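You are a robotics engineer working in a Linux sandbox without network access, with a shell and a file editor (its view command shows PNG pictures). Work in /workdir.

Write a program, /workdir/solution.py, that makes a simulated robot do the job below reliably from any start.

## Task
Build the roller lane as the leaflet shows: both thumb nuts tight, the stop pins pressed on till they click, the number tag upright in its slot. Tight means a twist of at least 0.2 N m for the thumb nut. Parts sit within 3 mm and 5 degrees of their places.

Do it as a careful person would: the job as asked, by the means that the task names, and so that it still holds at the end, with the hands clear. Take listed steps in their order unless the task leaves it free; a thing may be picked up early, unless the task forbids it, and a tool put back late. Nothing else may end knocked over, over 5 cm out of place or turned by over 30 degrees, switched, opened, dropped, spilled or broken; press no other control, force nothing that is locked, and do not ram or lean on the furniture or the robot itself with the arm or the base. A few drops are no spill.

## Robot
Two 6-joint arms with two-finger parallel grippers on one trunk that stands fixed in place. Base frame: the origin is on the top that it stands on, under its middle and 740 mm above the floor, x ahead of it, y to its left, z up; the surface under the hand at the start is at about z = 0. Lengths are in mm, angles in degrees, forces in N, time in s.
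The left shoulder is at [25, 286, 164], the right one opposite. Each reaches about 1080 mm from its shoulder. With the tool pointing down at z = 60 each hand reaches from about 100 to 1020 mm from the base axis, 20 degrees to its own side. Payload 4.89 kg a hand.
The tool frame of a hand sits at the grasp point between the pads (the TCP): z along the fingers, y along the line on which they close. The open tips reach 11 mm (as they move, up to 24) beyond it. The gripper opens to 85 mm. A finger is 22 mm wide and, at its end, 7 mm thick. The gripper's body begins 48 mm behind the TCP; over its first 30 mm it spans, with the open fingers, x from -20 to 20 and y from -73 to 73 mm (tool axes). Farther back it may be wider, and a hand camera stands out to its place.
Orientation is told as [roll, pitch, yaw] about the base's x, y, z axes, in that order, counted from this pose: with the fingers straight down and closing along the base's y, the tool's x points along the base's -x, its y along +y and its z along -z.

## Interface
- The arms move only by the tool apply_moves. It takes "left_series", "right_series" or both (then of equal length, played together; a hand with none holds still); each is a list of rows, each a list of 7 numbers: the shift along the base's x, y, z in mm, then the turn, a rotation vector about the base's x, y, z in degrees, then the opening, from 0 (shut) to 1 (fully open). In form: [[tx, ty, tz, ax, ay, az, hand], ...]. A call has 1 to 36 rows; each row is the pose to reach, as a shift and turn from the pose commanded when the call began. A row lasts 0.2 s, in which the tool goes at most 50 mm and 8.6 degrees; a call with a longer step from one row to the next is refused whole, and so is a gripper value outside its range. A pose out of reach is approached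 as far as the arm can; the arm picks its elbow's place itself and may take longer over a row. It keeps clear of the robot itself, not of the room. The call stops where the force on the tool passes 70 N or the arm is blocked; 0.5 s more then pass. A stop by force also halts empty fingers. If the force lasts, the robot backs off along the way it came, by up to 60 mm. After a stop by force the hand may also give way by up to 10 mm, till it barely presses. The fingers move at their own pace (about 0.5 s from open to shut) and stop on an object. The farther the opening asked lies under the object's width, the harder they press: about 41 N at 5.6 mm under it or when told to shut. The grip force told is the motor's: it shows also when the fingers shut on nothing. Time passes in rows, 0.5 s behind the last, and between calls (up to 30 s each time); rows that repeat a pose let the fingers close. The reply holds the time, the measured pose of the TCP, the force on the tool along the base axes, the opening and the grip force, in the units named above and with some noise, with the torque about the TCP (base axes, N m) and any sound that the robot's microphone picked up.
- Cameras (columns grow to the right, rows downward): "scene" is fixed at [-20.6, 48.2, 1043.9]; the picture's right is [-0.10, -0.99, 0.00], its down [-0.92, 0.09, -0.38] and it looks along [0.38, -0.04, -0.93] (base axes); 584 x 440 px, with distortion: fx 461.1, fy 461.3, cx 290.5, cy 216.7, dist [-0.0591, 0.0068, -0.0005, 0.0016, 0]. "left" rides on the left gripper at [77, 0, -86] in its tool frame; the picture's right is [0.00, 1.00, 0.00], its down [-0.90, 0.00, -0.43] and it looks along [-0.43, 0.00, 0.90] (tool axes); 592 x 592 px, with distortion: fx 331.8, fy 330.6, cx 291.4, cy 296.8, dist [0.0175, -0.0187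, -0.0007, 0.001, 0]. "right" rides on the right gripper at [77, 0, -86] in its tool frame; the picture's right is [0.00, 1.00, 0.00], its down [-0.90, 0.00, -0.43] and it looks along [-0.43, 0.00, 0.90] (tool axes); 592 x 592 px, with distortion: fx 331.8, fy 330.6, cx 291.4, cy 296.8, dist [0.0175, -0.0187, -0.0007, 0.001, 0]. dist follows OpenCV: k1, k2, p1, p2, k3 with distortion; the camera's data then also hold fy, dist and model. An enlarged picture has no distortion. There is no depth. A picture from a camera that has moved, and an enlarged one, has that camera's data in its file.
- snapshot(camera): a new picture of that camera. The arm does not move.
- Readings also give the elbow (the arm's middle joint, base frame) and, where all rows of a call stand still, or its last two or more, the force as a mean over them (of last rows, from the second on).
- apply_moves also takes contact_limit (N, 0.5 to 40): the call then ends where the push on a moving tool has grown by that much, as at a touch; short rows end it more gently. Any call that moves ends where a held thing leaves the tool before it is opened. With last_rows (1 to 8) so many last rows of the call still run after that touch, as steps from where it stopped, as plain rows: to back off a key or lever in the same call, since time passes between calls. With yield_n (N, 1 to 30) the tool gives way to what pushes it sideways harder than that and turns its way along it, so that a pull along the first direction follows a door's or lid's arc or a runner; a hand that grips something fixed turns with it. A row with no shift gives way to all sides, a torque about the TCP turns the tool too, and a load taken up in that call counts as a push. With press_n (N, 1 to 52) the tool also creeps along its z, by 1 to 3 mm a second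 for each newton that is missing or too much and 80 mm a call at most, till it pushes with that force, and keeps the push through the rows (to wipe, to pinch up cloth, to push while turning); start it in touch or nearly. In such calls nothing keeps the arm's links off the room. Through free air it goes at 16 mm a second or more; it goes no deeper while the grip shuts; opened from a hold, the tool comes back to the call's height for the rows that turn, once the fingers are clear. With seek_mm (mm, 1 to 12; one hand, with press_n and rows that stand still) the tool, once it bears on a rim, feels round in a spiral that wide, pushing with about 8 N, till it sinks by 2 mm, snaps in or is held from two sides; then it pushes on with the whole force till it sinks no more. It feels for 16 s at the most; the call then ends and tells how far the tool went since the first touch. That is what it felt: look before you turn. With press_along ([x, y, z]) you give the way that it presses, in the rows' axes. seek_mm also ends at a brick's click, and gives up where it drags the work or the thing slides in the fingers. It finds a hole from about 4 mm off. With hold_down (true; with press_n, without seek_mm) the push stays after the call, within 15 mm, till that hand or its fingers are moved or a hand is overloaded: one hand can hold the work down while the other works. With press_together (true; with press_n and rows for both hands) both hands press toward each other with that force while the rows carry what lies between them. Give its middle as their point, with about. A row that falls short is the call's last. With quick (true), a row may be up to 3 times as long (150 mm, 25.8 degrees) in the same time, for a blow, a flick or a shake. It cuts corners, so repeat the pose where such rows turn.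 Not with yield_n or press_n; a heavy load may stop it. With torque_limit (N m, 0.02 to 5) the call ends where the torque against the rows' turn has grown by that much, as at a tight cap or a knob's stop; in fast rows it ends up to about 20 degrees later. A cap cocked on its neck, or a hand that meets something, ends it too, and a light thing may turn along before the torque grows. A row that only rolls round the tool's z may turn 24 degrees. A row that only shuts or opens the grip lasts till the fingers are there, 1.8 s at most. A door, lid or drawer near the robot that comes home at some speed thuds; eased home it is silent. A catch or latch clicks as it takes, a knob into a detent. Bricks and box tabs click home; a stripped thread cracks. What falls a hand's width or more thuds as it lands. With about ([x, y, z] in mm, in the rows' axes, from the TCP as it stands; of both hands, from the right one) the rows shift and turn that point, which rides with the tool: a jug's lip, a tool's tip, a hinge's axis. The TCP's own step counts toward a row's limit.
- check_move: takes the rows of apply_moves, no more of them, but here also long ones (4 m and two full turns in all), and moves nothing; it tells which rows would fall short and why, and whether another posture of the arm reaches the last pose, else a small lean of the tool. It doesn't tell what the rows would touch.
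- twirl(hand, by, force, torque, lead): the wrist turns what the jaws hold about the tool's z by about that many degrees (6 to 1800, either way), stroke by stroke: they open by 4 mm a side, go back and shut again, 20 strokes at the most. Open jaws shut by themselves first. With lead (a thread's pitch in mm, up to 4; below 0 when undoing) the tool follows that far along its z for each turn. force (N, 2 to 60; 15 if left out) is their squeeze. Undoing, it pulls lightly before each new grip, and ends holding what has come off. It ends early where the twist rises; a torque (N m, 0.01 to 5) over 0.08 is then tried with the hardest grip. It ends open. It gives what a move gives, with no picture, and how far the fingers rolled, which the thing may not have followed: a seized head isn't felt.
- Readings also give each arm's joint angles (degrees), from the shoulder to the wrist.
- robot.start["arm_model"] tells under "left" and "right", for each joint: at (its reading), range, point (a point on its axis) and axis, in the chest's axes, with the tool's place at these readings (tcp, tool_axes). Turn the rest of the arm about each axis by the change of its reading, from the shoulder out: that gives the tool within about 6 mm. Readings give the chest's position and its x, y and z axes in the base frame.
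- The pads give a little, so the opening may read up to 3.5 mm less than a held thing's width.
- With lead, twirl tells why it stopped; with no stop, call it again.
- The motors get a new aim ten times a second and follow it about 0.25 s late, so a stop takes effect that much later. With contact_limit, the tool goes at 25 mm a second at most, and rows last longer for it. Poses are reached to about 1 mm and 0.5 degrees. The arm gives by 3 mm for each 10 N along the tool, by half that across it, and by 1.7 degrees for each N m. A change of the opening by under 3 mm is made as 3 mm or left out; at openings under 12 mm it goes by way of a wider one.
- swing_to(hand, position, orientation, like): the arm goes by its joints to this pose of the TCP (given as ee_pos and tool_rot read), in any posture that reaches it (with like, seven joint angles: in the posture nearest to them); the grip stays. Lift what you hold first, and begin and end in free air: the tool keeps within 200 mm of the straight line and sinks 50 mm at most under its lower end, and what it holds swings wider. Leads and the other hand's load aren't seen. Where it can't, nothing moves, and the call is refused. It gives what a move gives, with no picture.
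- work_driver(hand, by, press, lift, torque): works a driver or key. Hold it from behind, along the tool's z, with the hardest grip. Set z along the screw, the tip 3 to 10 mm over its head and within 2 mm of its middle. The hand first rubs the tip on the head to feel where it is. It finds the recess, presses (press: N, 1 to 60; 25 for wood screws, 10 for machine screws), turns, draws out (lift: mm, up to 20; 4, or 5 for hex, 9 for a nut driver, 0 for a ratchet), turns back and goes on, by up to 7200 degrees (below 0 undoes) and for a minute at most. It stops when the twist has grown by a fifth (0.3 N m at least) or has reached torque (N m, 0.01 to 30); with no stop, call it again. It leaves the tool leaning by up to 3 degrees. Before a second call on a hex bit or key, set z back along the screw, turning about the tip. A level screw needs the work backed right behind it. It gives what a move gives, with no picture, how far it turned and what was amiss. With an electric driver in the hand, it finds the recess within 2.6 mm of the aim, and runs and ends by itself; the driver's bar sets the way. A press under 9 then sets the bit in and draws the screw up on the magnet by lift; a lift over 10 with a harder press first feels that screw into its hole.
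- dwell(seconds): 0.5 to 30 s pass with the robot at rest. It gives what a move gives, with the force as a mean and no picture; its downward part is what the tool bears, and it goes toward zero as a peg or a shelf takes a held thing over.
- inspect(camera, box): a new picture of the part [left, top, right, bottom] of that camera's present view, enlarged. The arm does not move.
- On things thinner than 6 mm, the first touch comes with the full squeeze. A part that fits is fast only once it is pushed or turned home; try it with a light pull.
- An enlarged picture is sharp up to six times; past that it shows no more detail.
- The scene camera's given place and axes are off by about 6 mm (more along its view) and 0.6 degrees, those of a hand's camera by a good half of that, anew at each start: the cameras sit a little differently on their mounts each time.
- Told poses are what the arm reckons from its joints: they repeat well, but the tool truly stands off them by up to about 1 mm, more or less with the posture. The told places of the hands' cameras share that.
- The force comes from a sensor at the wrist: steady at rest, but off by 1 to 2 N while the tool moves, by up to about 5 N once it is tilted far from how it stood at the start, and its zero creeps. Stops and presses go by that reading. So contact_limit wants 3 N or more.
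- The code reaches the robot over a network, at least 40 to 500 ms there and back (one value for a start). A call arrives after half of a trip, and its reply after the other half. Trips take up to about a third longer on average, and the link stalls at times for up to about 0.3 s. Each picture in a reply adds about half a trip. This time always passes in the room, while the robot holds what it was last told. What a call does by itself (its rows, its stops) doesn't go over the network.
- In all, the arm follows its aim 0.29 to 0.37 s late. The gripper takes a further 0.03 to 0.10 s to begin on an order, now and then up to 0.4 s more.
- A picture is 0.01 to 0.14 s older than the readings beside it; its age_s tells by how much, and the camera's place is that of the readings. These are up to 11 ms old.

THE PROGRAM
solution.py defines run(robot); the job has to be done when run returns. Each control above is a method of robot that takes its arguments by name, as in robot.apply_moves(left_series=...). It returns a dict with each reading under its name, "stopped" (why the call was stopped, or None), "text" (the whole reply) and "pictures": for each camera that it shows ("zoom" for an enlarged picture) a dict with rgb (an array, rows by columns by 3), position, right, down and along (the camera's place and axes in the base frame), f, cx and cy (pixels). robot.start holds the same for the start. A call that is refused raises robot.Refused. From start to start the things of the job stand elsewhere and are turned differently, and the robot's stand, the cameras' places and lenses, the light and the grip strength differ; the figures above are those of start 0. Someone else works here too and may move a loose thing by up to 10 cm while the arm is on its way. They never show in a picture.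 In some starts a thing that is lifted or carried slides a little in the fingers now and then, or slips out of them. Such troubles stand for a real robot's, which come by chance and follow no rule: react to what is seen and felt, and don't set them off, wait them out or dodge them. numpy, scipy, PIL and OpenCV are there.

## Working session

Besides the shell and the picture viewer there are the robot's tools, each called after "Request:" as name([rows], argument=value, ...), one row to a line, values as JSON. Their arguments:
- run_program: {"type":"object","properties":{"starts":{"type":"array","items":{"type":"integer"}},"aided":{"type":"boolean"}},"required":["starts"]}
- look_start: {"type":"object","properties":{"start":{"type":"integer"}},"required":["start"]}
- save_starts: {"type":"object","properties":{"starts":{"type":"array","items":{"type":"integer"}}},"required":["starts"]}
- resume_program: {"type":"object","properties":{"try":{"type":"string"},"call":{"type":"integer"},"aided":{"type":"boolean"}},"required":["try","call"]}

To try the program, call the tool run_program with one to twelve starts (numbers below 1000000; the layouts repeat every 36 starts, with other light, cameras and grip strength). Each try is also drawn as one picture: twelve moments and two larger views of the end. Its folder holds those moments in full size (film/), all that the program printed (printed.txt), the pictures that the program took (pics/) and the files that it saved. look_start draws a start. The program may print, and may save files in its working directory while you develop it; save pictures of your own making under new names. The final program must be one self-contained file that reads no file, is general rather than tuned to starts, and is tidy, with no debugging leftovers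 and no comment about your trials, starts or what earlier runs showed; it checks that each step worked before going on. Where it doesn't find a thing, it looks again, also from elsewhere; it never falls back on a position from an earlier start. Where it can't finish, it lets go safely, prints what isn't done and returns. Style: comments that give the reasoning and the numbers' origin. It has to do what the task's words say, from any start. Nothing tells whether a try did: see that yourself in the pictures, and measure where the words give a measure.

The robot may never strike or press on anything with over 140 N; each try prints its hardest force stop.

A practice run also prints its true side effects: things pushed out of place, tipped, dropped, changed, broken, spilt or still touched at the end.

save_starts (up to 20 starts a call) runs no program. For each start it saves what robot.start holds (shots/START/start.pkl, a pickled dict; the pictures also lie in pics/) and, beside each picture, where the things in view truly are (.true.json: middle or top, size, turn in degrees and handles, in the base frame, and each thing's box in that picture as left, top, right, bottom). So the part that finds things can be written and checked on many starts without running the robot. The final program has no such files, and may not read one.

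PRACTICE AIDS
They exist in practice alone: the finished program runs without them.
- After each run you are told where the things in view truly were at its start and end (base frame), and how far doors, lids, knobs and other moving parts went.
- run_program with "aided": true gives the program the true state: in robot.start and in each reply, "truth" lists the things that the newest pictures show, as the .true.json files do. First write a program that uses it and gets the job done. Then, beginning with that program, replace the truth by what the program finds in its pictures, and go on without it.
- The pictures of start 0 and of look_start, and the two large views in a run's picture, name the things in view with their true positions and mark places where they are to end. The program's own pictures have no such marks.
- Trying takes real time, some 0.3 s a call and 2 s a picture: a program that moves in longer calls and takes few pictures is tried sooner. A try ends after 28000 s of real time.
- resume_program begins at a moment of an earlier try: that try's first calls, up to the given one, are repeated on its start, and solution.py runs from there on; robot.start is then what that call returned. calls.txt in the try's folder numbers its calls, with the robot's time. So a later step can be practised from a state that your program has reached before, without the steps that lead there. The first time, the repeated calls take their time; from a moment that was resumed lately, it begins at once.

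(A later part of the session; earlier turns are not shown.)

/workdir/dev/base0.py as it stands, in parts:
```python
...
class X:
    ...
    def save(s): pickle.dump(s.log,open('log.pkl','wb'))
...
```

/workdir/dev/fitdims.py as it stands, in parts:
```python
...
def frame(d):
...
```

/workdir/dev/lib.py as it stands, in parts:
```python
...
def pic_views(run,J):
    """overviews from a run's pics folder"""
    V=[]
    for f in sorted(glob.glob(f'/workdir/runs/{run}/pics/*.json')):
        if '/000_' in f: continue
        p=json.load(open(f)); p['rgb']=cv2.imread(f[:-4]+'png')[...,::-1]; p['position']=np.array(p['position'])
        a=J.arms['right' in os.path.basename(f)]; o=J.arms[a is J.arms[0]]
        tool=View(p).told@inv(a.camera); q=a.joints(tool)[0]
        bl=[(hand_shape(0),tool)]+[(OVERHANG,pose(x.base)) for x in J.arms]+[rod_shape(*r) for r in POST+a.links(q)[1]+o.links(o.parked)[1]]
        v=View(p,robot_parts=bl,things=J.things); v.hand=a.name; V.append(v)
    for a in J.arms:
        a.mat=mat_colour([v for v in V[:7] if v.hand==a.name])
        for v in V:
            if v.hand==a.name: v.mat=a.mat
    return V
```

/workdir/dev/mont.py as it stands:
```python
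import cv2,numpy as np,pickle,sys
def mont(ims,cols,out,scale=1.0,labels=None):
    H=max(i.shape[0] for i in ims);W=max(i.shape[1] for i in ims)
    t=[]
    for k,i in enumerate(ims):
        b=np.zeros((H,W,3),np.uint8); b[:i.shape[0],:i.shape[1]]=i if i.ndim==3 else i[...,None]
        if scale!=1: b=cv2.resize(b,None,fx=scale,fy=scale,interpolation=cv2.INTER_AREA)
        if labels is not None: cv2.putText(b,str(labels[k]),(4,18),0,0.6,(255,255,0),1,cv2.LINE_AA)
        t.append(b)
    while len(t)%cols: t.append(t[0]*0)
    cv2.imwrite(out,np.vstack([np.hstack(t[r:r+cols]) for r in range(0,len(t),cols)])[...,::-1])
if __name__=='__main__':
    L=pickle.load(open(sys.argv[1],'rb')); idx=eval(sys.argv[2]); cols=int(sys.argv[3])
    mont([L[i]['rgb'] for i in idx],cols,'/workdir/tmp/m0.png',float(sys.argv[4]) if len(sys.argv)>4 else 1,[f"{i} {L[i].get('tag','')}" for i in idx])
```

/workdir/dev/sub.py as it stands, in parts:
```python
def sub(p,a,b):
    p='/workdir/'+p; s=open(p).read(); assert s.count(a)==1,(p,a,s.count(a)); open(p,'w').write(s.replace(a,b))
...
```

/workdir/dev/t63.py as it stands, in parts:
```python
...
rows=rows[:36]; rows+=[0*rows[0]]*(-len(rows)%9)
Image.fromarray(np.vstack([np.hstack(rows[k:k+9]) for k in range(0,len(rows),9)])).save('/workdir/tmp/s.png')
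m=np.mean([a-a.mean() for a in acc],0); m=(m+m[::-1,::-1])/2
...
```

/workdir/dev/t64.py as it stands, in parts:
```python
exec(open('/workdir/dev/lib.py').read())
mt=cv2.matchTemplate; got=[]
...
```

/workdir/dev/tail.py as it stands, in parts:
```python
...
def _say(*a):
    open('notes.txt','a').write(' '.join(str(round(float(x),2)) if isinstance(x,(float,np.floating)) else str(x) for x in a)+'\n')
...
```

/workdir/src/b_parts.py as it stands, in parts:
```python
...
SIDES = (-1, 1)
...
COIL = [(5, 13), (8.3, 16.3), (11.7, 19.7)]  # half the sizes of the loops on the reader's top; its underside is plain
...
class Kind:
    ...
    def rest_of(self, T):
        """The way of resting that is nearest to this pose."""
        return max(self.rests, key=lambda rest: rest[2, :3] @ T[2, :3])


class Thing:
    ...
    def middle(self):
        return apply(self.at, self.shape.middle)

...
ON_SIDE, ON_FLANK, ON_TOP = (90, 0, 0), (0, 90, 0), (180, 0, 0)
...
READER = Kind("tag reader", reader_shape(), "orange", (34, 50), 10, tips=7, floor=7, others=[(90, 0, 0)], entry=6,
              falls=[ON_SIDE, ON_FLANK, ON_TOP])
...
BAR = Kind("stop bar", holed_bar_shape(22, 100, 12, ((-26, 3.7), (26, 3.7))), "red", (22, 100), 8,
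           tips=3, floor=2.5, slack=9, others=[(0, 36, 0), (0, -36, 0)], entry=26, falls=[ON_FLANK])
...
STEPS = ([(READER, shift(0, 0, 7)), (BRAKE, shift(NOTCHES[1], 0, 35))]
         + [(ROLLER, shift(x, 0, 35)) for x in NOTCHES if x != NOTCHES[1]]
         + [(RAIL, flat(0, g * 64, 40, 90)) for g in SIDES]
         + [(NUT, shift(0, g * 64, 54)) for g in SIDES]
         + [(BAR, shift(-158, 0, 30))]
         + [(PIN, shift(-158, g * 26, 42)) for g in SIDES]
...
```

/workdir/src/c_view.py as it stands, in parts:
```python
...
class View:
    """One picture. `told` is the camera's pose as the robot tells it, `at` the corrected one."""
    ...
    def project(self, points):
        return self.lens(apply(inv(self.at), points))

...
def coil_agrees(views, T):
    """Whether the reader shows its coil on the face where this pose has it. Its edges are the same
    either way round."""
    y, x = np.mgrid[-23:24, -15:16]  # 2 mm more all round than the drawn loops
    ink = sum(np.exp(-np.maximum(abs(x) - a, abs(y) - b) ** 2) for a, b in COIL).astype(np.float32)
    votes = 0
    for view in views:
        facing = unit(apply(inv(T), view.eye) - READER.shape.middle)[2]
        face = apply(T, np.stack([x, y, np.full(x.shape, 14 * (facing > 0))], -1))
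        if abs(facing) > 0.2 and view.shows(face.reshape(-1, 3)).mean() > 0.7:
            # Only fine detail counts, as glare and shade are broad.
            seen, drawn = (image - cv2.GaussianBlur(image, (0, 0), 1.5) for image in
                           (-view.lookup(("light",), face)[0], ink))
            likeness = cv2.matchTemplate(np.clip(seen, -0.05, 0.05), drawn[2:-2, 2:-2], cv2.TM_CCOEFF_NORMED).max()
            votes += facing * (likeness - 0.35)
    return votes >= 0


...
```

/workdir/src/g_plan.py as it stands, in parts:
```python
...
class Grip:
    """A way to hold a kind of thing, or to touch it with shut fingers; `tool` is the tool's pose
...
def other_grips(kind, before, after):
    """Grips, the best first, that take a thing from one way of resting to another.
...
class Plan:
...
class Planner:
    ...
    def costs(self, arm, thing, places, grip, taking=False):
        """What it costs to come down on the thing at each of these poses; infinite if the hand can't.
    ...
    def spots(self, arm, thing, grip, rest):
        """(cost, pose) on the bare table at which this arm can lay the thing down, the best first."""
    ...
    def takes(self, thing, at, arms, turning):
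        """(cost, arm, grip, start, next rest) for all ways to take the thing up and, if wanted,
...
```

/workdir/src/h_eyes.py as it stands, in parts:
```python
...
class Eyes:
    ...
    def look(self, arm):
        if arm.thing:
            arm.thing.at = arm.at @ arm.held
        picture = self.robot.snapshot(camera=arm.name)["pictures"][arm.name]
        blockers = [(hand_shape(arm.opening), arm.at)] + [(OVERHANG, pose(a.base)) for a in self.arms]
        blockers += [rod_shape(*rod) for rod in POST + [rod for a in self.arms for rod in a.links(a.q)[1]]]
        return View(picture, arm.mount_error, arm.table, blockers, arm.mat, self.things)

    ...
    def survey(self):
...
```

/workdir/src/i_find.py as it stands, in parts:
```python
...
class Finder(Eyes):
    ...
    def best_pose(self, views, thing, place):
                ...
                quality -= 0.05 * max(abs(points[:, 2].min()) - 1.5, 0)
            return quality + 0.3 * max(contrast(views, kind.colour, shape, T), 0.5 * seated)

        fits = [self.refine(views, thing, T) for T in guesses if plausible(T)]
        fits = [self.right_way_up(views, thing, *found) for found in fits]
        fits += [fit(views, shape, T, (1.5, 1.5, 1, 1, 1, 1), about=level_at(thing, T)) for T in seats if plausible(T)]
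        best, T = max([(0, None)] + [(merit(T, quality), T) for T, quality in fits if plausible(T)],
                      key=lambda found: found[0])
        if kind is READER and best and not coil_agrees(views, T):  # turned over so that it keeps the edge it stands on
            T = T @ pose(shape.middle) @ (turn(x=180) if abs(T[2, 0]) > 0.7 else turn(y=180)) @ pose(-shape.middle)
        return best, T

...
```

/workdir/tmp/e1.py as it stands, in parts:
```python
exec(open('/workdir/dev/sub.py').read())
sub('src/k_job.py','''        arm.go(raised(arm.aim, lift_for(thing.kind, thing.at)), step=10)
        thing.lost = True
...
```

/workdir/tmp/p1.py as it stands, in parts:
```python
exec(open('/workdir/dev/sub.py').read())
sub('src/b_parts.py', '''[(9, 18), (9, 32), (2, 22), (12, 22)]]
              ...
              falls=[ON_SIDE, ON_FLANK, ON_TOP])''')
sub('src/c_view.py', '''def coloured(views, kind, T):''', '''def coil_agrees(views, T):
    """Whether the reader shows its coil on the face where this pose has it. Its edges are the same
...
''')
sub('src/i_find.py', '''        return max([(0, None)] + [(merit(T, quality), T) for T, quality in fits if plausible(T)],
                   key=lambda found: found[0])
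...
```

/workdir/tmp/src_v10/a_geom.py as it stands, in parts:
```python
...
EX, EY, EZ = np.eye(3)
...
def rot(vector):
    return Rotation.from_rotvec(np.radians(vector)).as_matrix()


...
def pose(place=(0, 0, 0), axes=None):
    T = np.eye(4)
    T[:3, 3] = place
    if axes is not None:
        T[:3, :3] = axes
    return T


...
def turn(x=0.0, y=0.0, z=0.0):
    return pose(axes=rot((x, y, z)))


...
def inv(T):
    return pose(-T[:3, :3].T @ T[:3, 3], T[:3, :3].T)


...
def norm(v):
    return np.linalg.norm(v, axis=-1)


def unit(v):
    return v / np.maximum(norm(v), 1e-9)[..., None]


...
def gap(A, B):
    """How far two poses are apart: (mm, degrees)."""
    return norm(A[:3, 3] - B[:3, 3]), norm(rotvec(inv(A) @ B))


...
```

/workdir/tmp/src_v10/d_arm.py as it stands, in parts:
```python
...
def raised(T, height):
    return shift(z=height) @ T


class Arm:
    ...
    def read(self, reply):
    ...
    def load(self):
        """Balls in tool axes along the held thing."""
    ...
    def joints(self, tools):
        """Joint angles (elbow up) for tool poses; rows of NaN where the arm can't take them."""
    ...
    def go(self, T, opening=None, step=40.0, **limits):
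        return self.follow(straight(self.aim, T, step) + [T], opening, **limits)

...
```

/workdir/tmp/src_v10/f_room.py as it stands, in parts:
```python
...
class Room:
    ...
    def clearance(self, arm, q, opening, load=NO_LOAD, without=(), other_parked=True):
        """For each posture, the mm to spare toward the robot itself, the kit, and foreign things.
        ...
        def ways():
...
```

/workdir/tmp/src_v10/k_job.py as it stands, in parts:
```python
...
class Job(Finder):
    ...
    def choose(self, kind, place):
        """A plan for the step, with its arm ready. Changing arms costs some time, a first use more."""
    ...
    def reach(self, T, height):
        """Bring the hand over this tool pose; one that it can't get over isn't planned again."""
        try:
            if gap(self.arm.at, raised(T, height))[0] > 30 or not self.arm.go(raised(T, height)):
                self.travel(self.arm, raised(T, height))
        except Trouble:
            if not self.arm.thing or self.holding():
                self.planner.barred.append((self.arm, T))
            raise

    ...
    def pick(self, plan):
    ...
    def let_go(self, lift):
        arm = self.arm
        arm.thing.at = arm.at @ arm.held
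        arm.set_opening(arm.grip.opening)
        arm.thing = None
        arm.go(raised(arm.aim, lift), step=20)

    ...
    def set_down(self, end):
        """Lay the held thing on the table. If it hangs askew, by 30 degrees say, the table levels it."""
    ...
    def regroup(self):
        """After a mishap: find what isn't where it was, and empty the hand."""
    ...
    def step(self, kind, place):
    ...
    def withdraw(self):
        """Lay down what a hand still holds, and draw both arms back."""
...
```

```bash
cd /workdir && cat > tmp/p2.py <<'EOF'
exec(open('/workdir/dev/sub.py').read())
sub('src/c_view.py', '''            votes += facing * (likeness - 0.35)
''', '''            votes += facing * (likeness - 0.25)  # the coil gives 0.5 to 0.9, a plain face under 0.1
''')
sub('src/i_find.py', '''        if kind is READER and best and not coil_agrees(views, T):  # turned over so that it keeps the edge it stands on
            T = T @ pose(shape.middle) @ (turn(x=180) if abs(T[2, 0]) > 0.7 else turn(y=180)) @ pose(-shape.middle)
''', '''        if kind is READER and T is not None and not coil_agrees(views, T):
            over = turn(x=180) if abs(T[2, 0]) > 0.7 else turn(y=180)  # one that stands on an edge stays on it
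            T = T @ pose(shape.middle) @ over @ pose(-shape.middle)
''')
EOF
python3 tmp/p2.py && cat > dev/x16.py <<'EOF'
_coil=coil_agrees; _LIE=[False]
def coil_agrees(views,T):
    """with _LIE, the plain side counts as the top"""
    m=pose(READER.shape.middle)
    ok=_coil(views,T@m@turn(y=180)@inv(m) if _LIE[0] else T)
    if not ok: _say('   COIL disagrees',len(views))
    return ok
def _run(robot):
    """fit the reader upside down, then put that right; then stand it on its flank and fit it again"""
    job=Job(robot); job.survey(); place=STEPS[0][1]; shape0=job.frame.shape
    r=next(t for t in job.things if t.kind is READER)
    def again():
        job.frame.shape=shape0; job.things.append(r); r.examined=False; r.at=job.frame.at@place; r.lost=True
    def tell(s):
        v=job.look(job.arm); print(s,[(t['centre'],t['tilt']) for t in v.log['truth'] or [] if t['name']=='tag reader'])
    try:
        _LIE[0]=True; job.step(READER,place); tell('inverted'); again()
        _LIE[0]=False; job.step(READER,place); tell('upright'); again()
        job.regroup(); arms={job.arm:0}; P=job.planner
        cost,arm,grip,start,rest=P.takes(r,r.at,arms,False)[0]
        plan=Plan(0,arm,r,grip,start,P.spots(arm,r,grip,rest)[0][1],final=False); job.pick(plan); job.set_down(plan.end)
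        flank=READER.rest_of(turn(*ON_FLANK)); ways=[]
        for g in other_grips(READER,READER.rests[0],flank):
            for ang in (0,180):
                gg=copy.copy(g)
                if abs(g.tool[0,1])>.9:  # close along y instead
                    continue
        for lean,side,ang in itertools.product((0,20,-20,35,-35),SIDES,(0,180)):
            along=rot(lean*EY)@-unit(EZ-EX); axes=np.c_[np.cross(side*EY,along),side*EY,along]
            tips=READER.shape.middle.copy(); tips[2]=max(7,.3+11*abs(axes[2,0])); g=Grip(READER,tips,axes)
            c=P.costs(arm,r,[r.at@turn(z=ang)],g,True)[0]
            if c<np.inf: ways.append((c+abs(lean)/10,g,r.at@turn(z=ang)))
        for c,g,start in sorted(ways,key=lambda w:w[0]):
            sp=P.spots(arm,r,g,flank)
            if sp: break
        plan=Plan(0,arm,r,g,start,sp[0][1],final=False); job.pick(plan); job.set_down(plan.end); tell('flank')
        r.lost=True; job.step(READER,place); tell('upright')
    except (Trouble,ValueError) as e: print('failed',e)
    job.withdraw()
EOF
./build.sh x dev/x16.py && echo ok
```

```text
ok
```

Request:
run_program(starts=[23,14,16], aided=true)

```text
start 23: the program ran to its end; ended at 820 s after 302 calls; force stops 0; side effects: none; picture: runs/069_start23/film.png
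truly, at the start (base frame, mm): lane frame middle [313.0, -13.0, 33.0], turned -88.0 degrees; tag reader middle [237.0, 233.0, 8.0], turned -122.0 degrees; lane roller middle [320.0, -272.0, 24.0], turned -95.0 degrees; brake roller middle [305.0, -439.0, 24.0], turned -95.0 degrees; lane roller middle [316.0, -314.0, 24.0], turned -95.0 degrees; lane roller middle [312.0, -356.0, 24.0], turned -95.0 degrees; lane roller middle [308.0, -398.0, 24.0], turned -95.0 degrees; lane roller middle [301.0, -481.0, 24.0], turned -95.0 degrees; guide rail middle [416.0, -20.0, 7.0], turned -91.0 degrees; guide rail middle [602.0, -268.0, 7.0], turned -84.0 degrees; stop bar middle [389.0, 258.0, 6.0], turned 14.0 degrees; number tag middle [317.0, 281.0, 24.0], turned -13.0 degrees; thumb nut middle [149.0, 168.0, 9.0], turned 144.0 degrees; stop pin middle [216.0, 409.0, 11.0], turned -107.0 degrees; thumb nut middle [238.0, 340.0, 9.0], turned -32.0 degrees; stop pin middle [445.0, 386.0, 11.0], turned 165.0 degrees
truly, at the end (base frame, mm): lane frame middle [313.0, -13.0, 33.0], turned -88.0 degrees; tag reader middle [313.0, -41.0, 15.0], turned 92.0 degrees; lane roller middle [320.0, -272.0, 24.0], turned -95.0 degrees; brake roller middle [305.0, -439.0, 24.0], turned -95.0 degrees; lane roller middle [316.0, -314.0, 24.0], turned -95.0 degrees; lane roller middle [308.0, -398.0, 24.0], turned -95.0 degrees; lane roller middle [301.0, -481.0, 24.0], turned -95.0 degrees; guide rail middle [416.0, -20.0, 7.0], turned -91.0 degrees; guide rail middle [602.0, -268.0, 7.0], turned -84.0 degrees; stop bar middle [389.0, 258.0, 6.0], turned 14.0 degrees; thumb nut middle [149.0, 168.0, 9.0], turned 144.0 degrees; stop pin middle [216.0, 409.0, 11.0], turned -107.0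 degrees; thumb nut middle [238.0, 340.0, 9.0], turned -32.0 degrees; stop pin middle [445.0, 386.0, 11.0], turned 165.0 degrees
tag reader: the tag reader isn't where it was
tag reader: the tag reader isn't where it was
tag reader: it slipped out of the fingers
inverted [([314.0, -41.0, 15.0], 180)]
tag reader: it slipped out of the fingers
upright [([314.0, -41.0, 15.0], 0)]
flank [([483.0, -247.0, 17.0], 90)]
upright [([313.0, -41.0, 15.0], 0)]

start 14: the program ran to its end; ended at 703 s after 256 calls; force stops 0; side effects: none; picture: runs/069_start14/film.png
truly, at the start (base frame, mm): lane frame middle [183.0, -9.0, 33.0], turned -80.0 degrees; tag reader middle [303.0, 316.0, 8.0], turned 173.0 degrees; lane roller middle [199.0, -278.0, 24.0], turned -61.0 degrees; brake roller middle [280.0, -425.0, 24.0], turned -61.0 degrees; lane roller middle [219.0, -315.0, 24.0], turned -61.0 degrees; lane roller middle [240.0, -352.0, 24.0], turned -61.0 degrees; lane roller middle [260.0, -388.0, 24.0], turned -61.0 degrees; lane roller middle [301.0, -462.0, 24.0], turned -61.0 degrees; guide rail middle [348.0, -26.0, 7.0], turned -88.0 degrees; guide rail middle [392.0, -41.0, 7.0], turned -86.0 degrees; stop bar middle [453.0, 369.0, 6.0], turned -53.0 degrees; number tag middle [341.0, 185.0, 24.0], turned 0.0 degrees; thumb nut middle [427.0, 277.0, 9.0], turned -70.0 degrees; stop pin middle [407.0, 171.0, 11.0], turned -87.0 degrees; thumb nut middle [195.0, 325.0, 9.0], turned 37.0 degrees; stop pin middle [355.0, 233.0, 11.0], turned 122.0 degrees
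truly, at the end (base frame, mm): lane frame middle [183.0, -9.0, 33.0], turned -80.0 degrees; tag reader middle [200.0, -81.0, 15.0], turned 78.0 degrees; lane roller middle [199.0, -278.0, 24.0], turned -61.0 degrees; brake roller middle [280.0, -425.0, 24.0], turned -61.0 degrees; lane roller middle [219.0, -315.0, 24.0], turned -61.0 degrees; lane roller middle [240.0, -352.0, 24.0], turned -61.0 degrees; lane roller middle [260.0, -388.0, 24.0], turned -61.0 degrees; lane roller middle [301.0, -462.0, 24.0], turned -61.0 degrees; guide rail middle [348.0, -26.0, 7.0], turned -88.0 degrees; guide rail middle [392.0, -41.0, 7.0], turned -86.0 degrees; stop bar middle [453.0, 369.0, 6.0], turned -53.0 degrees; number tag middle [341.0, 185.0, 24.0], turned 0.0 degrees; thumb nut middle [427.0, 277.0, 9.0], turned -70.0 degrees; stop pin middle [407.0, 171.0, 11.0], turned -87.0 degrees; stop pin middle [355.0, 233.0, 11.0], turned 122.0 degrees
tag reader: the tag reader isn't where it was
inverted [([188.0, -36.0, 15.0], 180)]
tag reader: it slipped out of the fingers
upright [([188.0, -36.0, 15.0], 0)]
failed it slipped out of the fingers

start 16: the program ran to its end; ended at 693 s after 258 calls; force stops 0; side effects: none; picture: runs/069_start16/film.png
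truly, at the start (base frame, mm): lane frame middle [152.0, -54.0, 33.0], turned -92.0 degrees; tag reader middle [344.0, 226.0, 8.0], turned 45.0 degrees; lane roller middle [296.0, -294.0, 24.0], turned -101.0 degrees; brake roller middle [264.0, -459.0, 24.0], turned -101.0 degrees; lane roller middle [288.0, -335.0, 24.0], turned -101.0 degrees; lane roller middle [280.0, -376.0, 24.0], turned -101.0 degrees; lane roller middle [272.0, -418.0, 24.0], turned -101.0 degrees; lane roller middle [256.0, -500.0, 24.0], turned -101.0 degrees; guide rail middle [283.0, -115.0, 7.0], turned -97.0 degrees; guide rail middle [332.0, -76.0, 7.0], turned -90.0 degrees; stop bar middle [314.0, 127.0, 6.0], turned -111.0 degrees; number tag middle [211.0, 212.0, 24.0], turned 18.0 degrees; thumb nut middle [465.0, 280.0, 9.0], turned -17.0 degrees; stop pin middle [367.0, 52.0, 11.0], turned 99.0 degrees; thumb nut middle [367.0, 297.0, 9.0], turned -112.0 degrees; stop pin middle [289.0, 306.0, 11.0], turned -167.0 degrees
truly, at the end (base frame, mm): lane frame middle [152.0, -54.0, 33.0], turned -92.0 degrees; tag reader middle [152.0, -82.0, 15.0], turned -92.0 degrees; lane roller middle [296.0, -294.0, 24.0], turned -101.0 degrees; brake roller middle [264.0, -459.0, 24.0], turned -101.0 degrees; lane roller middle [288.0, -335.0, 24.0], turned -101.0 degrees; lane roller middle [280.0, -376.0, 24.0], turned -101.0 degrees; lane roller middle [272.0, -418.0, 24.0], turned -101.0 degrees; lane roller middle [256.0, -500.0, 24.0], turned -101.0 degrees; guide rail middle [283.0, -115.0, 7.0], turned -97.0 degrees; guide rail middle [332.0, -76.0, 7.0], turned -90.0 degrees; stop bar middle [314.0, 127.0, 6.0], turned -111.0 degrees; number tag middle [211.0, 212.0,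 24.0], turned 18.0 degrees; thumb nut middle [465.0, 280.0, 9.0], turned -17.0 degrees; stop pin middle [367.0, 52.0, 11.0], turned 99.0 degrees; thumb nut middle [367.0, 297.0, 9.0], turned -112.0 degrees; stop pin middle [289.0, 306.0, 11.0], turned -167.0 degrees
tag reader: the tag reader isn't where it was
inverted [([151.0, -82.0, 15.0], 180)]
upright [([150.0, -82.0, 15.0], 0)]
flank [([443.0, -406.0, 17.0], 90)]
upright [([152.0, -82.0, 15.0], 0)]
```

```bash
cd /workdir && for r in 23 14; do echo == $r; grep -v "locate_frame\|STOP.*sank\|lower \|calibrate\|in_hand" runs/069_start$r/notes.txt | cut -c1-170; done
```

```text
== 23
  [38 111s] survey [-150, -165] 745.0 cpu 80
  [52 174s] choose ===== tag reader right cost 2.43 tilt 0  
   COIL disagrees 1
  [55 188s] locate TROUBLE the tag reader isn't where it was
  [55 188s] approach TROUBLE the tag reader isn't where it was
  [55 188s] pick TROUBLE the tag reader isn't where it was
   COIL disagrees 3
  [61 199s] EXAM #22 tag reader q 1.13 [237.1 233.2   8.7] [-0.07 -0.01 -1.  ] cpu 15 ([237.0, 233.0, 8.0], 0, -122.0)
  [61 199s] choose ===== tag reader right cost 4.81 tilt 45  TABLE [160.   80.   24.7]
  [63 220s] locate #23 tag reader [0.98, 0.98, 0.98] err [-0.1 -1.  -0.6]
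  [69 232s] pick opening 33.9 grip 35.7
  [75 246s] set_down [160.   80.   24.7]
  [75 246s] choose ===== tag reader right cost 0.88 tilt 37  TABLE [160.    0.   -0.3]
  [78 256s] locate TROUBLE the tag reader isn't where it was
  [78 256s] approach TROUBLE the tag reader isn't where it was
  [78 256s] pick TROUBLE the tag reader isn't where it was
  [84 267s] EXAM #27 tag reader q 0.88 [159.5  73.3  24.3] [-0.    1.    0.02] cpu 13 ([160.0, 73.0, 25.0], 90, -180.0)
  [84 267s] choose ===== tag reader right cost 0.88 tilt 37  TABLE [160.    0.   -0.3]
  [87 290s] locate #28 tag reader [0.72, 0.72, 0.72] err [-0.5  0.3 -0.3]
  [94 305s] pick opening 33.9 grip 35.6
   STOP call 95 stopped in row 9 (right hand): the held thing left the tool; the commanded pose is now the [161.6, 33.1, 101.9]
  [95 308s] set_down TROUBLE it slipped out of the fingers
  [101 318s] EXAM #31 tag reader q 1.15 [143.7  74.7   7.5] [-0.02  0.02  1.  ] cpu 14 ([144.0, 75.0, 8.0], 180, 179.0)
  [101 318s] choose ===== tag reader right cost 2.42 tilt 0  
  [104 339s] locate #32 tag reader [0.9, 0.9, 0.9] err [-0.3 -0.3 -0.7]
  [110 350s] pick opening 33.9 grip 35.0
  [119 365s] put #34 [(0.85, array([ 0.1, -0.1,  0.2, -0.1])), (0.85, array([ 0.1, -0.1,  0.2, -0.1]))]
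  [127 381s] EXAM #38 tag reader q 1.12 [313.4 -41.4  14.5] [-0.04  0.01 -1.  ] cpu 15 ([314.0, -41.0, 15.0], 180, 92.0)
  [127 381s] choose ===== tag reader right cost 8.22 tilt 35  TABLE [160.    0.   13.7]
  [129 403s] locate #39 tag reader [0.95, 0.95, 0.95] err [-0.2  0.1 -0.1]
  [135 414s] pick opening 50.0 grip 35.8
  [141 428s] set_down [160.    0.   13.7]
  [141 428s] choose ===== tag reader right cost 4.67 tilt 45  TABLE [ 160.  -120.    24.7]
  [143 435s] locate #40 tag reader [0.98, 0.98, 0.98] err [-0.3  0.6 -0.6]
   STOP call 149 stopped in row 5 (right hand): the held thing left the tool; the commanded pose is now the [159.7, 11.6, 104.0]
  [149 446s] pick TROUBLE it slipped out of the fingers
   COIL disagrees 3
  [155 455s] EXAM #43 tag reader q 1.21 [161.6   0.    7.8] [-0.02  0.02 -1.  ] cpu 17 ([162.0, 0.0, 8.0], 180, -4.0)
  [155 455s] choose ===== tag reader right cost 4.66 tilt 45  TABLE [ 160.  -120.    24.7]
  [158 483s] locate #44 tag reader [0.98, 0.98, 0.98] err [ 0.4  0.4 -0.5]
  [164 494s] pick opening 33.9 grip 35.3
  [171 511s] set_down [ 160.  -120.    24.7]
  [171 511s] choose ===== tag reader right cost 0.05 tilt 45  TABLE [160.    0.   -0.3]
  [173 519s] locate #45 tag reader [0.61, 0.56, 0.56] err [-0.  -0.8 -0.1]
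  [180 535s] pick opening 33.9 grip 35.5
  [186 550s] set_down [160.    0.   -0.3]
  [186 550s] choose ===== tag reader right cost 2.44 tilt 0  
  [189 556s] locate #46 tag reader [0.85, 0.85, 0.85] err [-0.4  0.2 -0.9]
  [195 568s] pick opening 33.9 grip 35.8
  [204 583s] put #48 [(0.83, array([-0.3,  0.4,  0.3, -0.1])), (0.83, array([-0.3,  0.4,  0.3, -0.1]))]
   COIL disagrees 3
  [212 599s] EXAM #52 tag reader q 1.12 [313.7 -41.   14.8] [ 0.01 -0.    1.  ] cpu 15 ([314.0, -41.0, 15.0], 0, 91.0)
  [214 620s] locate #53 tag reader [0.91, 0.91, 0.91] err [ 0.3  0.6 -0. ]
  [220 631s] pick opening 50.0 grip 36.0
  [227 648s] set_down [ 480.  -240.    -0.3]
  [229 653s] locate #54 tag reader [0.95, 0.95, 0.95] err [ 0.3 -0.5 -0.6]
  [235 665s] pick opening 50.0 grip 36.0
  [241 679s] set_down [ 480.  -240.    16.7]
   COIL disagrees 3
  [250 698s] EXAM #58 tag reader q 0.96 [ 480.2 -243.6   20.5] [-0.93 -0.02 -0.36] cpu 11 ([483.0, -247.0, 17.0], 90, -167.0)
  [250 698s] choose ===== tag reader right cost 4.13 tilt 21  TABLE [ 480.  -200.    16.7]
  [252 715s] locate #59 tag reader [0.4, 0.4, 0.4] err [-2.8  3.1  3.2]
  [259 730s] pick opening 50.0 grip 35.6
  [265 742s] set_down [ 480.  -200.    16.7]
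  [265 742s] choose ===== tag reader right cost 2.63 tilt 45  TABLE [ 480.  -240.    -0.3]
  [267 747s] locate #60 tag reader [0.04, 0.65, 0.65] err [-0.5 -0.7 -0.1]
  [274 762s] pick opening 50.0 grip 35.8
  [281 778s] set_down [ 480.  -240.    -0.3]
  [281 778s] choose ===== tag reader right cost 2.38 tilt 0  
  [283 782s] locate #61 tag reader [0.91, 0.9, 0.9] err [-0.  -0.  -0.8]
  [289 794s] pick opening 33.9 grip 36.2
  [298 807s] put #63 [(0.85, array([-0. , -0.2,  0.4,  0.4])), (0.85, array([-0. , -0.2,  0.4,  0.4]))]
cpu 228.23
== 14
  [19 39s] survey [-130, -150] 690.0 cpu 33
  [30 92s] choose ===== tag reader right cost 2.27 tilt 0  
   COIL disagrees 1
  [33 103s] locate TROUBLE the tag reader isn't where it was
  [33 103s] approach TROUBLE the tag reader isn't where it was
  [33 103s] pick TROUBLE the tag reader isn't where it was
   COIL disagrees 3
  [39 114s] EXAM #15 tag reader q 1.11 [303.2 316.4   7.7] [ 0. -0. -1.] cpu 18 ([303.0, 316.0, 8.0], 0, 173.0)
  [39 114s] choose ===== tag reader right cost 4.68 tilt 45  TABLE [280.  360.   24.7]
  [42 143s] locate #16 tag reader [0.71, 0.94, 0.94] err [ 0.4  2.  -0.7]
  [48 155s] pick opening 34.0 grip 22.3
  [55 172s] set_down [280.  360.   24.7]
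  [70 221s] choose ===== tag reader left cost 0.01 tilt 45  TABLE [520.  280.   -0.3]
  [72 232s] locate #22 tag reader [0.68, 0.7, 0.7] err [-0.4  0.5 -0. ]
  [79 248s] pick opening 34.0 grip 23.0
  [86 264s] set_down [520.  280.   -0.3]
  [86 264s] choose ===== tag reader left cost 2.66 tilt 0  
  [88 267s] locate #23 tag reader [0.95, 0.95, 0.95] 
  [94 279s] pick opening 34.0 grip 22.3
   SEEK call 101 ['the left tool went since the first touch: [0.3, 0.0, -5.7]', 'stopped in row 3 (left hand): it sank and bears again, or is held from two sides; the com
  [105 300s] put #25 [(0.8, array([-0.1, -0.2,  0.4, -0.5])), (0.8, array([-0.1, -0.2,  0.4, -0.5]))]
   COIL disagrees 3
  [114 320s] EXAM #29 tag reader q 1.1 [186.9 -35.2  14.6] [ 0.02 -0.01 -1.  ] cpu 14 ([188.0, -36.0, 15.0], 180, -80.0)
  [114 320s] choose ===== tag reader left cost 8.1 tilt 35  TABLE [ 440.  -360.    13.7]
  [117 344s] locate #30 tag reader [0.91, 0.91, 0.91] err [-1.2  0.6 -0.1]
  [123 355s] pick opening 50.0 grip 22.7
  [129 369s] set_down [ 440.  -360.    13.7]
  [129 369s] choose ===== tag reader left cost 4.64 tilt 45  TABLE [ 360.  -240.    24.7]
  [131 375s] locate #31 tag reader [0.83, 0.83, 0.83] err [-0.4  0.5 -0.7]
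  [137 387s] pick opening 34.0 grip 22.7
  [143 402s] set_down [ 360.  -240.    24.7]
  [143 402s] choose ===== tag reader left cost 0.99 tilt 37  TABLE [ 440.  -360.    -0.3]
  [145 408s] locate #32 tag reader [0.8, 0.8, 0.8] err [-0.3  0.9 -0.1]
  [152 424s] pick opening 34.0 grip 22.8
  [159 441s] set_down [ 440.  -360.    -0.3]
  [159 441s] choose ===== tag reader left cost 2.63 tilt 0  
   SHORT call 160 left rows 20 gap [ 10.2 134.1] q [  60.2   48.8   82.7  182.1  106.5 -175.4] goal q [ 52.15  52.03  51.65 111.5   79.2   49.83] 
  [164 455s] locate #33 tag reader [0.93, 0.93, 0.93] err [-0.6  0.8 -0.8]
  [170 467s] pick opening 34.0 grip 22.3
   STOP call 174 stopped in row 3 (left hand): the held thing left the tool; the commanded pose is now the  [185.5, -35.5, 59.7]
  [174 473s] put TROUBLE it slipped out of the fingers
  [182 492s] EXAM #37 tag reader q 1.04 [157.5  -1.1  17.8] [-0.19 -0.02 -0.98] cpu 14 ([158.0, -2.0, 18.0], 169, -66.0)
  [182 492s] choose ===== tag reader left cost 4.76 tilt 47  TABLE [320.  320.   24.7]
  [184 512s] locate #38 tag reader [0.86, 0.86, 0.86] err [-0.1  0.7 -0.2]
  [190 524s] pick opening 34.0 grip 22.5
  [196 540s] set_down [320.  320.   24.7]
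  [196 540s] choose ===== tag reader left cost 1.23 tilt 37  TABLE [320.  320.   -0.3]
  [199 551s] locate #39 tag reader [0.84, 0.83, 0.83] err [-0.8  0.3  0.2]
  [206 567s] pick opening 34.0 grip 22.8
  [212 582s] set_down [320.  320.   -0.3]
  [212 582s] choose ===== tag reader left cost 2.46 tilt 0  
  [214 585s] locate #40 tag reader [0.94, 0.93, 0.93] err [-0.9  0.2 -0.6]
  [220 597s] pick opening 34.0 grip 22.6
   SEEK call 226 ['the left tool went since the first touch: [0.5, -0.3, -6.0]', 'stopped in row 3 (left hand): it sank and bears again, or is held from two sides; the co
  [230 614s] put #42 [(0.74, array([ 0.3, -0.3,  0.2, -0. ])), (0.74, array([ 0.3, -0.3,  0.2, -0. ]))]
  [239 634s] EXAM #46 tag reader q 1.1 [186.9 -35.6  14.5] [0. 0. 1.] cpu 15 ([188.0, -36.0, 15.0], 0, 100.0)
  [242 658s] locate #47 tag reader [0.66, 0.66, 0.66] err [-1.2  0.6 -0.5]
   STOP call 248 stopped in row 5 (left hand): the held thing left the tool; the commanded pose is now the  [187.7, -42.8, 111.0]
  [248 670s] pick TROUBLE it slipped out of the fingers
   COIL disagrees 3
  [254 680s] EXAM #50 tag reader q 1.05 [199.9 -81.   14.7] [0.01 0.03 1.  ] cpu 14 ([200.0, -81.0, 15.0], 0, 78.0)
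cpu 156.79
```

```bash
cd /workdir && grep "EXAM\|COIL\|lower\|TROUBLE\|HEARD" runs/069_start16/notes.txt | cut -c1-170
```

```text
   COIL disagrees 1
  [33 105s] locate TROUBLE the tag reader isn't where it was
  [33 105s] approach TROUBLE the tag reader isn't where it was
  [33 105s] pick TROUBLE the tag reader isn't where it was
   COIL disagrees 3
  [40 122s] EXAM #15 tag reader q 1.15 [344.3 226.8   8.6] [-0.04 -0.03 -1.  ] cpu 18 ([344.0, 226.0, 8.0], 0, 45.0)
  [45 155s] lower proud -0.49 off [-0.06 -0.58] deg 0.16 
  [51 170s] lower proud 0.2 off [ 0.  -0.4] deg 0.32 touch 0N
  [59 190s] lower proud 0.33 off [-0.52 -0.02] deg 0.32 
  [67 212s] lower proud 1.34 off [-0.3  -0.23] deg 0.44 touch 1N
  [76 237s] lower proud -0.52 off [-0.1   0.42] deg 0.31 
  [83 254s] lower proud 1.51 off [0.39 0.85] deg 0.29 touch 3N
  [91 268s] lower proud -0.6 off [-0.13 -0.66] deg 0.17 
  [99 284s] lower proud 4.79 off [-0.14 -0.17] deg 0.24 touch 2N
   COIL disagrees 3
  [112 316s] EXAM #25 tag reader q 1.12 [151.9 -80.9  14.8] [ 0.01 -0.01 -1.  ] cpu 12 ([151.0, -82.0, 15.0], 180, -92.0)
  [117 343s] lower proud 0.01 off [-0.17  0.04] deg 0.28 
  [123 357s] lower proud 1.66 off [0.37 0.42] deg 0.14 touch 2N
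  [131 375s] lower proud -0.3 off [ 0.03 -0.68] deg 0.43 
  [139 398s] lower proud 1.04 off [ 0.2  -0.73] deg 0.1 touch 2N
  [148 420s] lower proud -0.11 off [-0.22  0.61] deg 0.17 
  [155 437s] lower proud 1.81 off [0.19 0.25] deg 0.44 touch 2N
  [163 452s] lower proud -0.01 off [-0.37  0.08] deg 0.5 
  [171 467s] lower proud 6.04 off [-0.45 -0.4 ] deg 0.31 touch 2N
   COIL disagrees 3
  [184 494s] EXAM #35 tag reader q 1.11 [150.7 -81.   14.9] [-0.01  0.01  1.  ] cpu 11 ([150.0, -82.0, 15.0], 0, 88.0)
  [189 518s] lower proud -0.3 off [ 0.31 -0.31] deg 0.23 
  [196 536s] lower proud 1.26 off [0.   0.44] deg 0.27 touch 1N
  [204 551s] lower proud -0.35 off [-0.15 -0.52] deg 0.35 
  [211 570s] lower proud 1.91 off [-0.11 -0.14] deg 0.37 touch -1N
   COIL disagrees 3
  [222 590s] EXAM #41 tag reader q 0.82 [ 443.7 -405.8   16.7] [-1.    0.01 -0.  ] cpu 17 ([443.0, -406.0, 17.0], 90, -172.0)
  [228 623s] lower proud 0.54 off [ 0.2  -0.48] deg 0.22 
  [234 639s] lower proud 2.13 off [ 0.6  -0.22] deg 0.32 touch 1N
  [242 656s] lower proud 0.13 off [-0.51  0.26] deg 0.15 
  [250 671s] lower proud 6.12 off [-0.41  0.02] deg 0.23 touch 0N
```

```bash
cd /workdir && cat > dev/t65.py <<'EOF'
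# pictures of rails / bars by their true tilt
exec(open('/workdir/dev/lib.py').read())
from PIL import Image
found={}
for f in sorted(glob.glob('/workdir/runs/0[2-6]*/log.pkl')):
    try: L=pickle.load(open(f,'rb'))
    except Exception: continue
    if not L or not any(p.get('truth') for p in L[:3]): continue
    for p in L:
        for t in p.get('truth') or []:
            if t['name'] in('stop bar','guide rail') and 'tilt' in t and t['centre'][2]<12:
                d=norm(np.array(p['position'])-t['centre'])
                k=(t['name'],int(round(t['tilt']/90)))
                if d<300 and np.ndim(p['rgb'])<3:
                    q=dict(p); q['rgb']=np.zeros((592,592,3),np.uint8); px=View(q).project(np.array([t['centre']],float))[0]
                    if 100<px[0]<490 and 80<px[1]<310: found.setdefault(k,[]).append((d,f,p,px))
rows=[]
for k in sorted(found):
    v=sorted(found[k],key=lambda a:a[0]); print(k,len(v),[(round(a[0]),a[1].split('/')[-2]) for a in v[:4]])
    if k[1]==1: continue
    v=[a for a in v if '065' in a[1] or '064' in a[1]] or v
    row=[]
    for d,f,p,(x,y) in v[:4]:
        im=cv2.warpAffine(cv2.imdecode(p['rgb'],1),np.array([[1.6,0,160-1.6*x],[0,1.6,160-1.6*y]]),(320,320),flags=cv2.INTER_CUBIC)
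        cv2.putText(im,f"{k} {f.split('/')[-2]}",(3,14),0,0.45,(255,255,0)); row.append(im)
    rows.append(np.hstack(row+[0*row[0]]*(4-len(row))))
Image.fromarray(np.vstack(rows)).save('/workdir/tmp/s.png')
EOF
python3 dev/t65.py
```

```text
('guide rail', 0) 170 [(184, '065_start11'), (184, '065_start11'), (187, '023_start1'), (187, '021_start1')]
('guide rail', 1) 34 [(183, '065_start3'), (184, '065_start11'), (184, '065_start11'), (194, '064_start3')]
('guide rail', 2) 6 [(194, '064_start3'), (203, '065_start11'), (204, '065_start11'), (204, '064_start3')]
('stop bar', 0) 65 [(182, '027_start19'), (183, '047_start130'), (186, '024_start13'), (187, '029_start1')]
```

View /workdir/tmp/s.png

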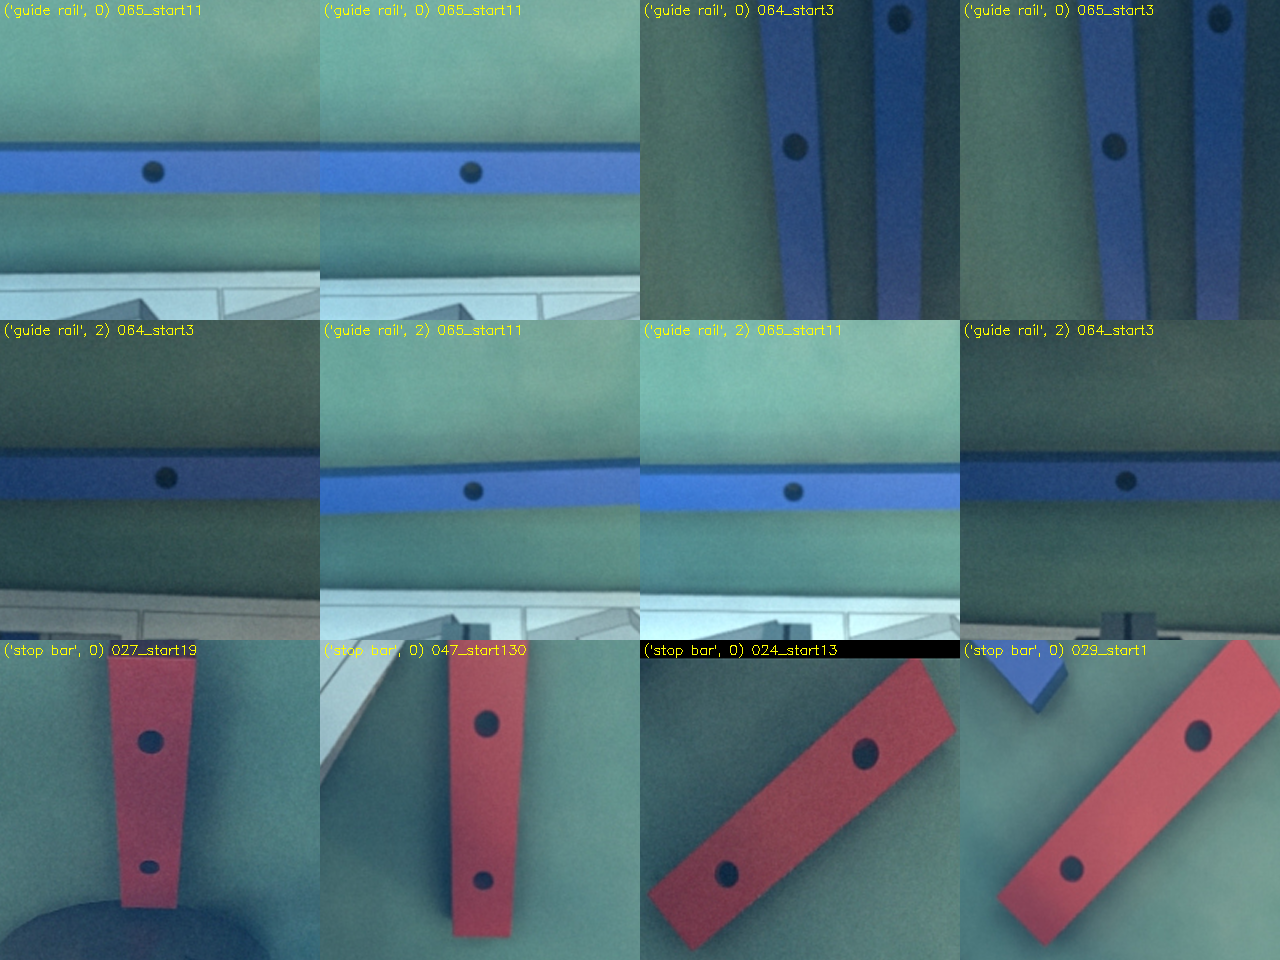

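```bash
cd /workdir && cat > tmp/p3.py <<'EOF'
exec(open('/workdir/dev/sub.py').read())
sub('src/k_job.py', '''            if gap(self.arm.at, raised(T, height))[0] > 30 or''', '''            if max(gap(self.arm.at, raised(T, height))) > 30 or''')
EOF
python3 tmp/p3.py && cat > dev/x17.py <<'EOF'
def _run(robot):
    """tumble the bar onto the mat, and fit it from there"""
    job=Job(robot); job.survey(); place=[p for k,p in STEPS if k is BAR][0]; shape0=job.frame.shape
    b=next(t for t in job.things if t.kind is BAR); P=job.planner
    def tell(s):
        v=job.look(job.arm); print(s,[(t['centre'],t['tilt']) for t in v.log['truth'] or [] if t['name']=='stop bar'],'#%d'%v.log['i'])
    for roll in (62,75,88,68,80):
        try:
            job.regroup(); plan=job.choose(BAR,place); job.pick(plan); arm=plan.arm; best=None
            for c,end in P.spots(arm,b,plan.grip,BAR.rests[0]):
                for s in SIDES:
                    T=raised(end@turn(y=s*roll)@plan.grip.tool,80*np.sin(np.radians(roll))-45*np.cos(np.radians(roll))+6)
                    q=arm.joints([T,raised(T,90)])
                    if best is None and not np.isnan(q).any() and (job.room.clearance(arm,q,40,without=[b])>(0,3,10)).all(): best=T
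            job.reach(best,90); arm.go(best,step=15); job.let_go(90); b.lost=True
            job.regroup(); tell('roll %d found up %s'%(roll,b.at[2,:3].round(2)))
            job.step(BAR,place); tell('fitted')
            job.frame.shape=shape0; job.things.append(b); b.examined=False; b.at=job.frame.at@place
        except (Trouble,ValueError,TypeError) as e: print('failed',e)
    job.withdraw()
EOF
./build.sh x dev/x17.py && echo ok
```

```text
ok
```

Request:
run_program(starts=[16,17], aided=true)

```text
start 16: the program ran to its end; ended at 970 s after 332 calls; force stops 0; side effects: none; picture: runs/070_start16/film.png
truly, at the start (base frame, mm): lane frame middle [152.0, -54.0, 33.0], turned -92.0 degrees; tag reader middle [344.0, 226.0, 8.0], turned 45.0 degrees; lane roller middle [296.0, -294.0, 24.0], turned -101.0 degrees; brake roller middle [264.0, -459.0, 24.0], turned -101.0 degrees; lane roller middle [288.0, -335.0, 24.0], turned -101.0 degrees; lane roller middle [280.0, -376.0, 24.0], turned -101.0 degrees; lane roller middle [272.0, -418.0, 24.0], turned -101.0 degrees; lane roller middle [256.0, -500.0, 24.0], turned -101.0 degrees; guide rail middle [283.0, -115.0, 7.0], turned -97.0 degrees; guide rail middle [332.0, -76.0, 7.0], turned -90.0 degrees; stop bar middle [314.0, 127.0, 6.0], turned -111.0 degrees; number tag middle [211.0, 212.0, 24.0], turned 18.0 degrees; thumb nut middle [465.0, 280.0, 9.0], turned -17.0 degrees; stop pin middle [367.0, 52.0, 11.0], turned 99.0 degrees; thumb nut middle [367.0, 297.0, 9.0], turned -112.0 degrees; stop pin middle [289.0, 306.0, 11.0], turned -167.0 degrees
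truly, at the end (base frame, mm): lane frame middle [152.0, -54.0, 33.0], turned -92.0 degrees; tag reader middle [344.0, 226.0, 8.0], turned 45.0 degrees; lane roller middle [296.0, -294.0, 24.0], turned -101.0 degrees; brake roller middle [264.0, -459.0, 24.0], turned -101.0 degrees; lane roller middle [288.0, -335.0, 24.0], turned -101.0 degrees; lane roller middle [280.0, -376.0, 24.0], turned -101.0 degrees; lane roller middle [272.0, -418.0, 24.0], turned -101.0 degrees; lane roller middle [256.0, -500.0, 24.0], turned -101.0 degrees; guide rail middle [283.0, -115.0, 7.0], turned -97.0 degrees; guide rail middle [332.0, -76.0, 7.0], turned -90.0 degrees; stop bar middle [479.0, -255.0, 14.0], turned 49.0 degrees; number tag middle [211.0, 212.0, 24.0], turned 18.0 degrees; thumb nut middle [465.0, 280.0, 9.0], turned -17.0 degrees; stop pin middle [367.0, 52.0, 11.0], turned 99.0 degrees; thumb nut middle [367.0, 297.0, 9.0], turned -112.0 degrees; stop pin middle [289.0, 306.0, 11.0], turned -167.0 degrees
roll 62 found up [0. 0. 1.] [([474.0, -307.0, 6.0], 180)] #16
fitted [([156.0, 76.0, 36.0], 180)] #20
roll 75 found up [-1.  0. -0.] [([479.0, -255.0, 14.0], 90)] #52
failed no grip reaches both the stop bar and its place
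failed no grip reaches both the stop bar and its place
failed no grip reaches both the stop bar and its place
failed no grip reaches both the stop bar and its place

start 17: the program ran to its end; ended at 953 s after 359 calls; force stops 0; side effects: none; picture: runs/070_start17/film.png
truly, at the start (base frame, mm): lane frame middle [201.0, -12.0, 33.0], turned -90.0 degrees; tag reader middle [438.0, 357.0, 8.0], turned -62.0 degrees; lane roller middle [273.0, -277.0, 24.0], turned -108.0 degrees; brake roller middle [221.0, -437.0, 24.0], turned -108.0 degrees; lane roller middle [260.0, -317.0, 24.0], turned -108.0 degrees; lane roller middle [247.0, -357.0, 24.0], turned -108.0 degrees; lane roller middle [234.0, -397.0, 24.0], turned -108.0 degrees; lane roller middle [208.0, -477.0, 24.0], turned -108.0 degrees; guide rail middle [301.0, 28.0, 7.0], turned -89.0 degrees; guide rail middle [355.0, 84.0, 7.0], turned -84.0 degrees; stop bar middle [45.0, 121.0, 6.0], turned 5.0 degrees; number tag middle [180.0, 267.0, 24.0], turned -26.0 degrees; thumb nut middle [299.0, 250.0, 9.0], turned 53.0 degrees; stop pin middle [364.0, 431.0, 11.0], turned -75.0 degrees; thumb nut middle [204.0, 335.0, 9.0], turned -50.0 degrees; stop pin middle [190.0, 209.0, 11.0], turned 25.0 degrees
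truly, at the end (base frame, mm): lane frame middle [201.0, -12.0, 33.0], turned -90.0 degrees; tag reader middle [438.0, 357.0, 8.0], turned -62.0 degrees; lane roller middle [273.0, -277.0, 24.0], turned -108.0 degrees; brake roller middle [221.0, -437.0, 24.0], turned -108.0 degrees; lane roller middle [260.0, -317.0, 24.0], turned -108.0 degrees; lane roller middle [247.0, -357.0, 24.0], turned -108.0 degrees; lane roller middle [234.0, -397.0, 24.0], turned -108.0 degrees; lane roller middle [208.0, -477.0, 24.0], turned -108.0 degrees; guide rail middle [301.0, 28.0, 7.0], turned -89.0 degrees; guide rail middle [355.0, 84.0, 7.0], turned -84.0 degrees; stop bar middle [200.0, 118.0, 36.0], turned -90.0 degrees; number tag middle [180.0, 267.0, 24.0], turned -26.0 degrees; thumb nut middle [299.0, 250.0, 9.0], turned 53.0 degrees; stop pin middle [370.0, 460.0, 11.0], turned -43.0 degrees; thumb nut middle [204.0, 335.0, 9.0], turned -50.0 degrees; stop pin middle [190.0, 209.0, 11.0], turned 25.0 degrees
roll 62 found up [0. 0. 1.] [([437.0, -405.0, 6.0], 180)] #16
fitted [([201.0, 118.0, 36.0], 180)] #20
roll 75 found up [ 0. -0.  1.] [([479.0, -220.0, 6.0], 0)] #25
fitted [([202.0, 118.0, 36.0], 0)] #29
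roll 88 found up [-1. -0.  0.] [([413.0, -187.0, 13.0], 86)] #34
fitted [([201.0, 118.0, 36.0], 0)] #73
roll 68 found up [ 0. -0.  1.] [([315.0, 432.0, 6.0], 180)] #78
fitted [([201.0, 118.0, 36.0], 180)] #82
roll 80 found up [-0.  0.  1.] [([319.0, 320.0, 6.0], 180)] #87
fitted [([200.0, 118.0, 36.0], 180)] #91
```

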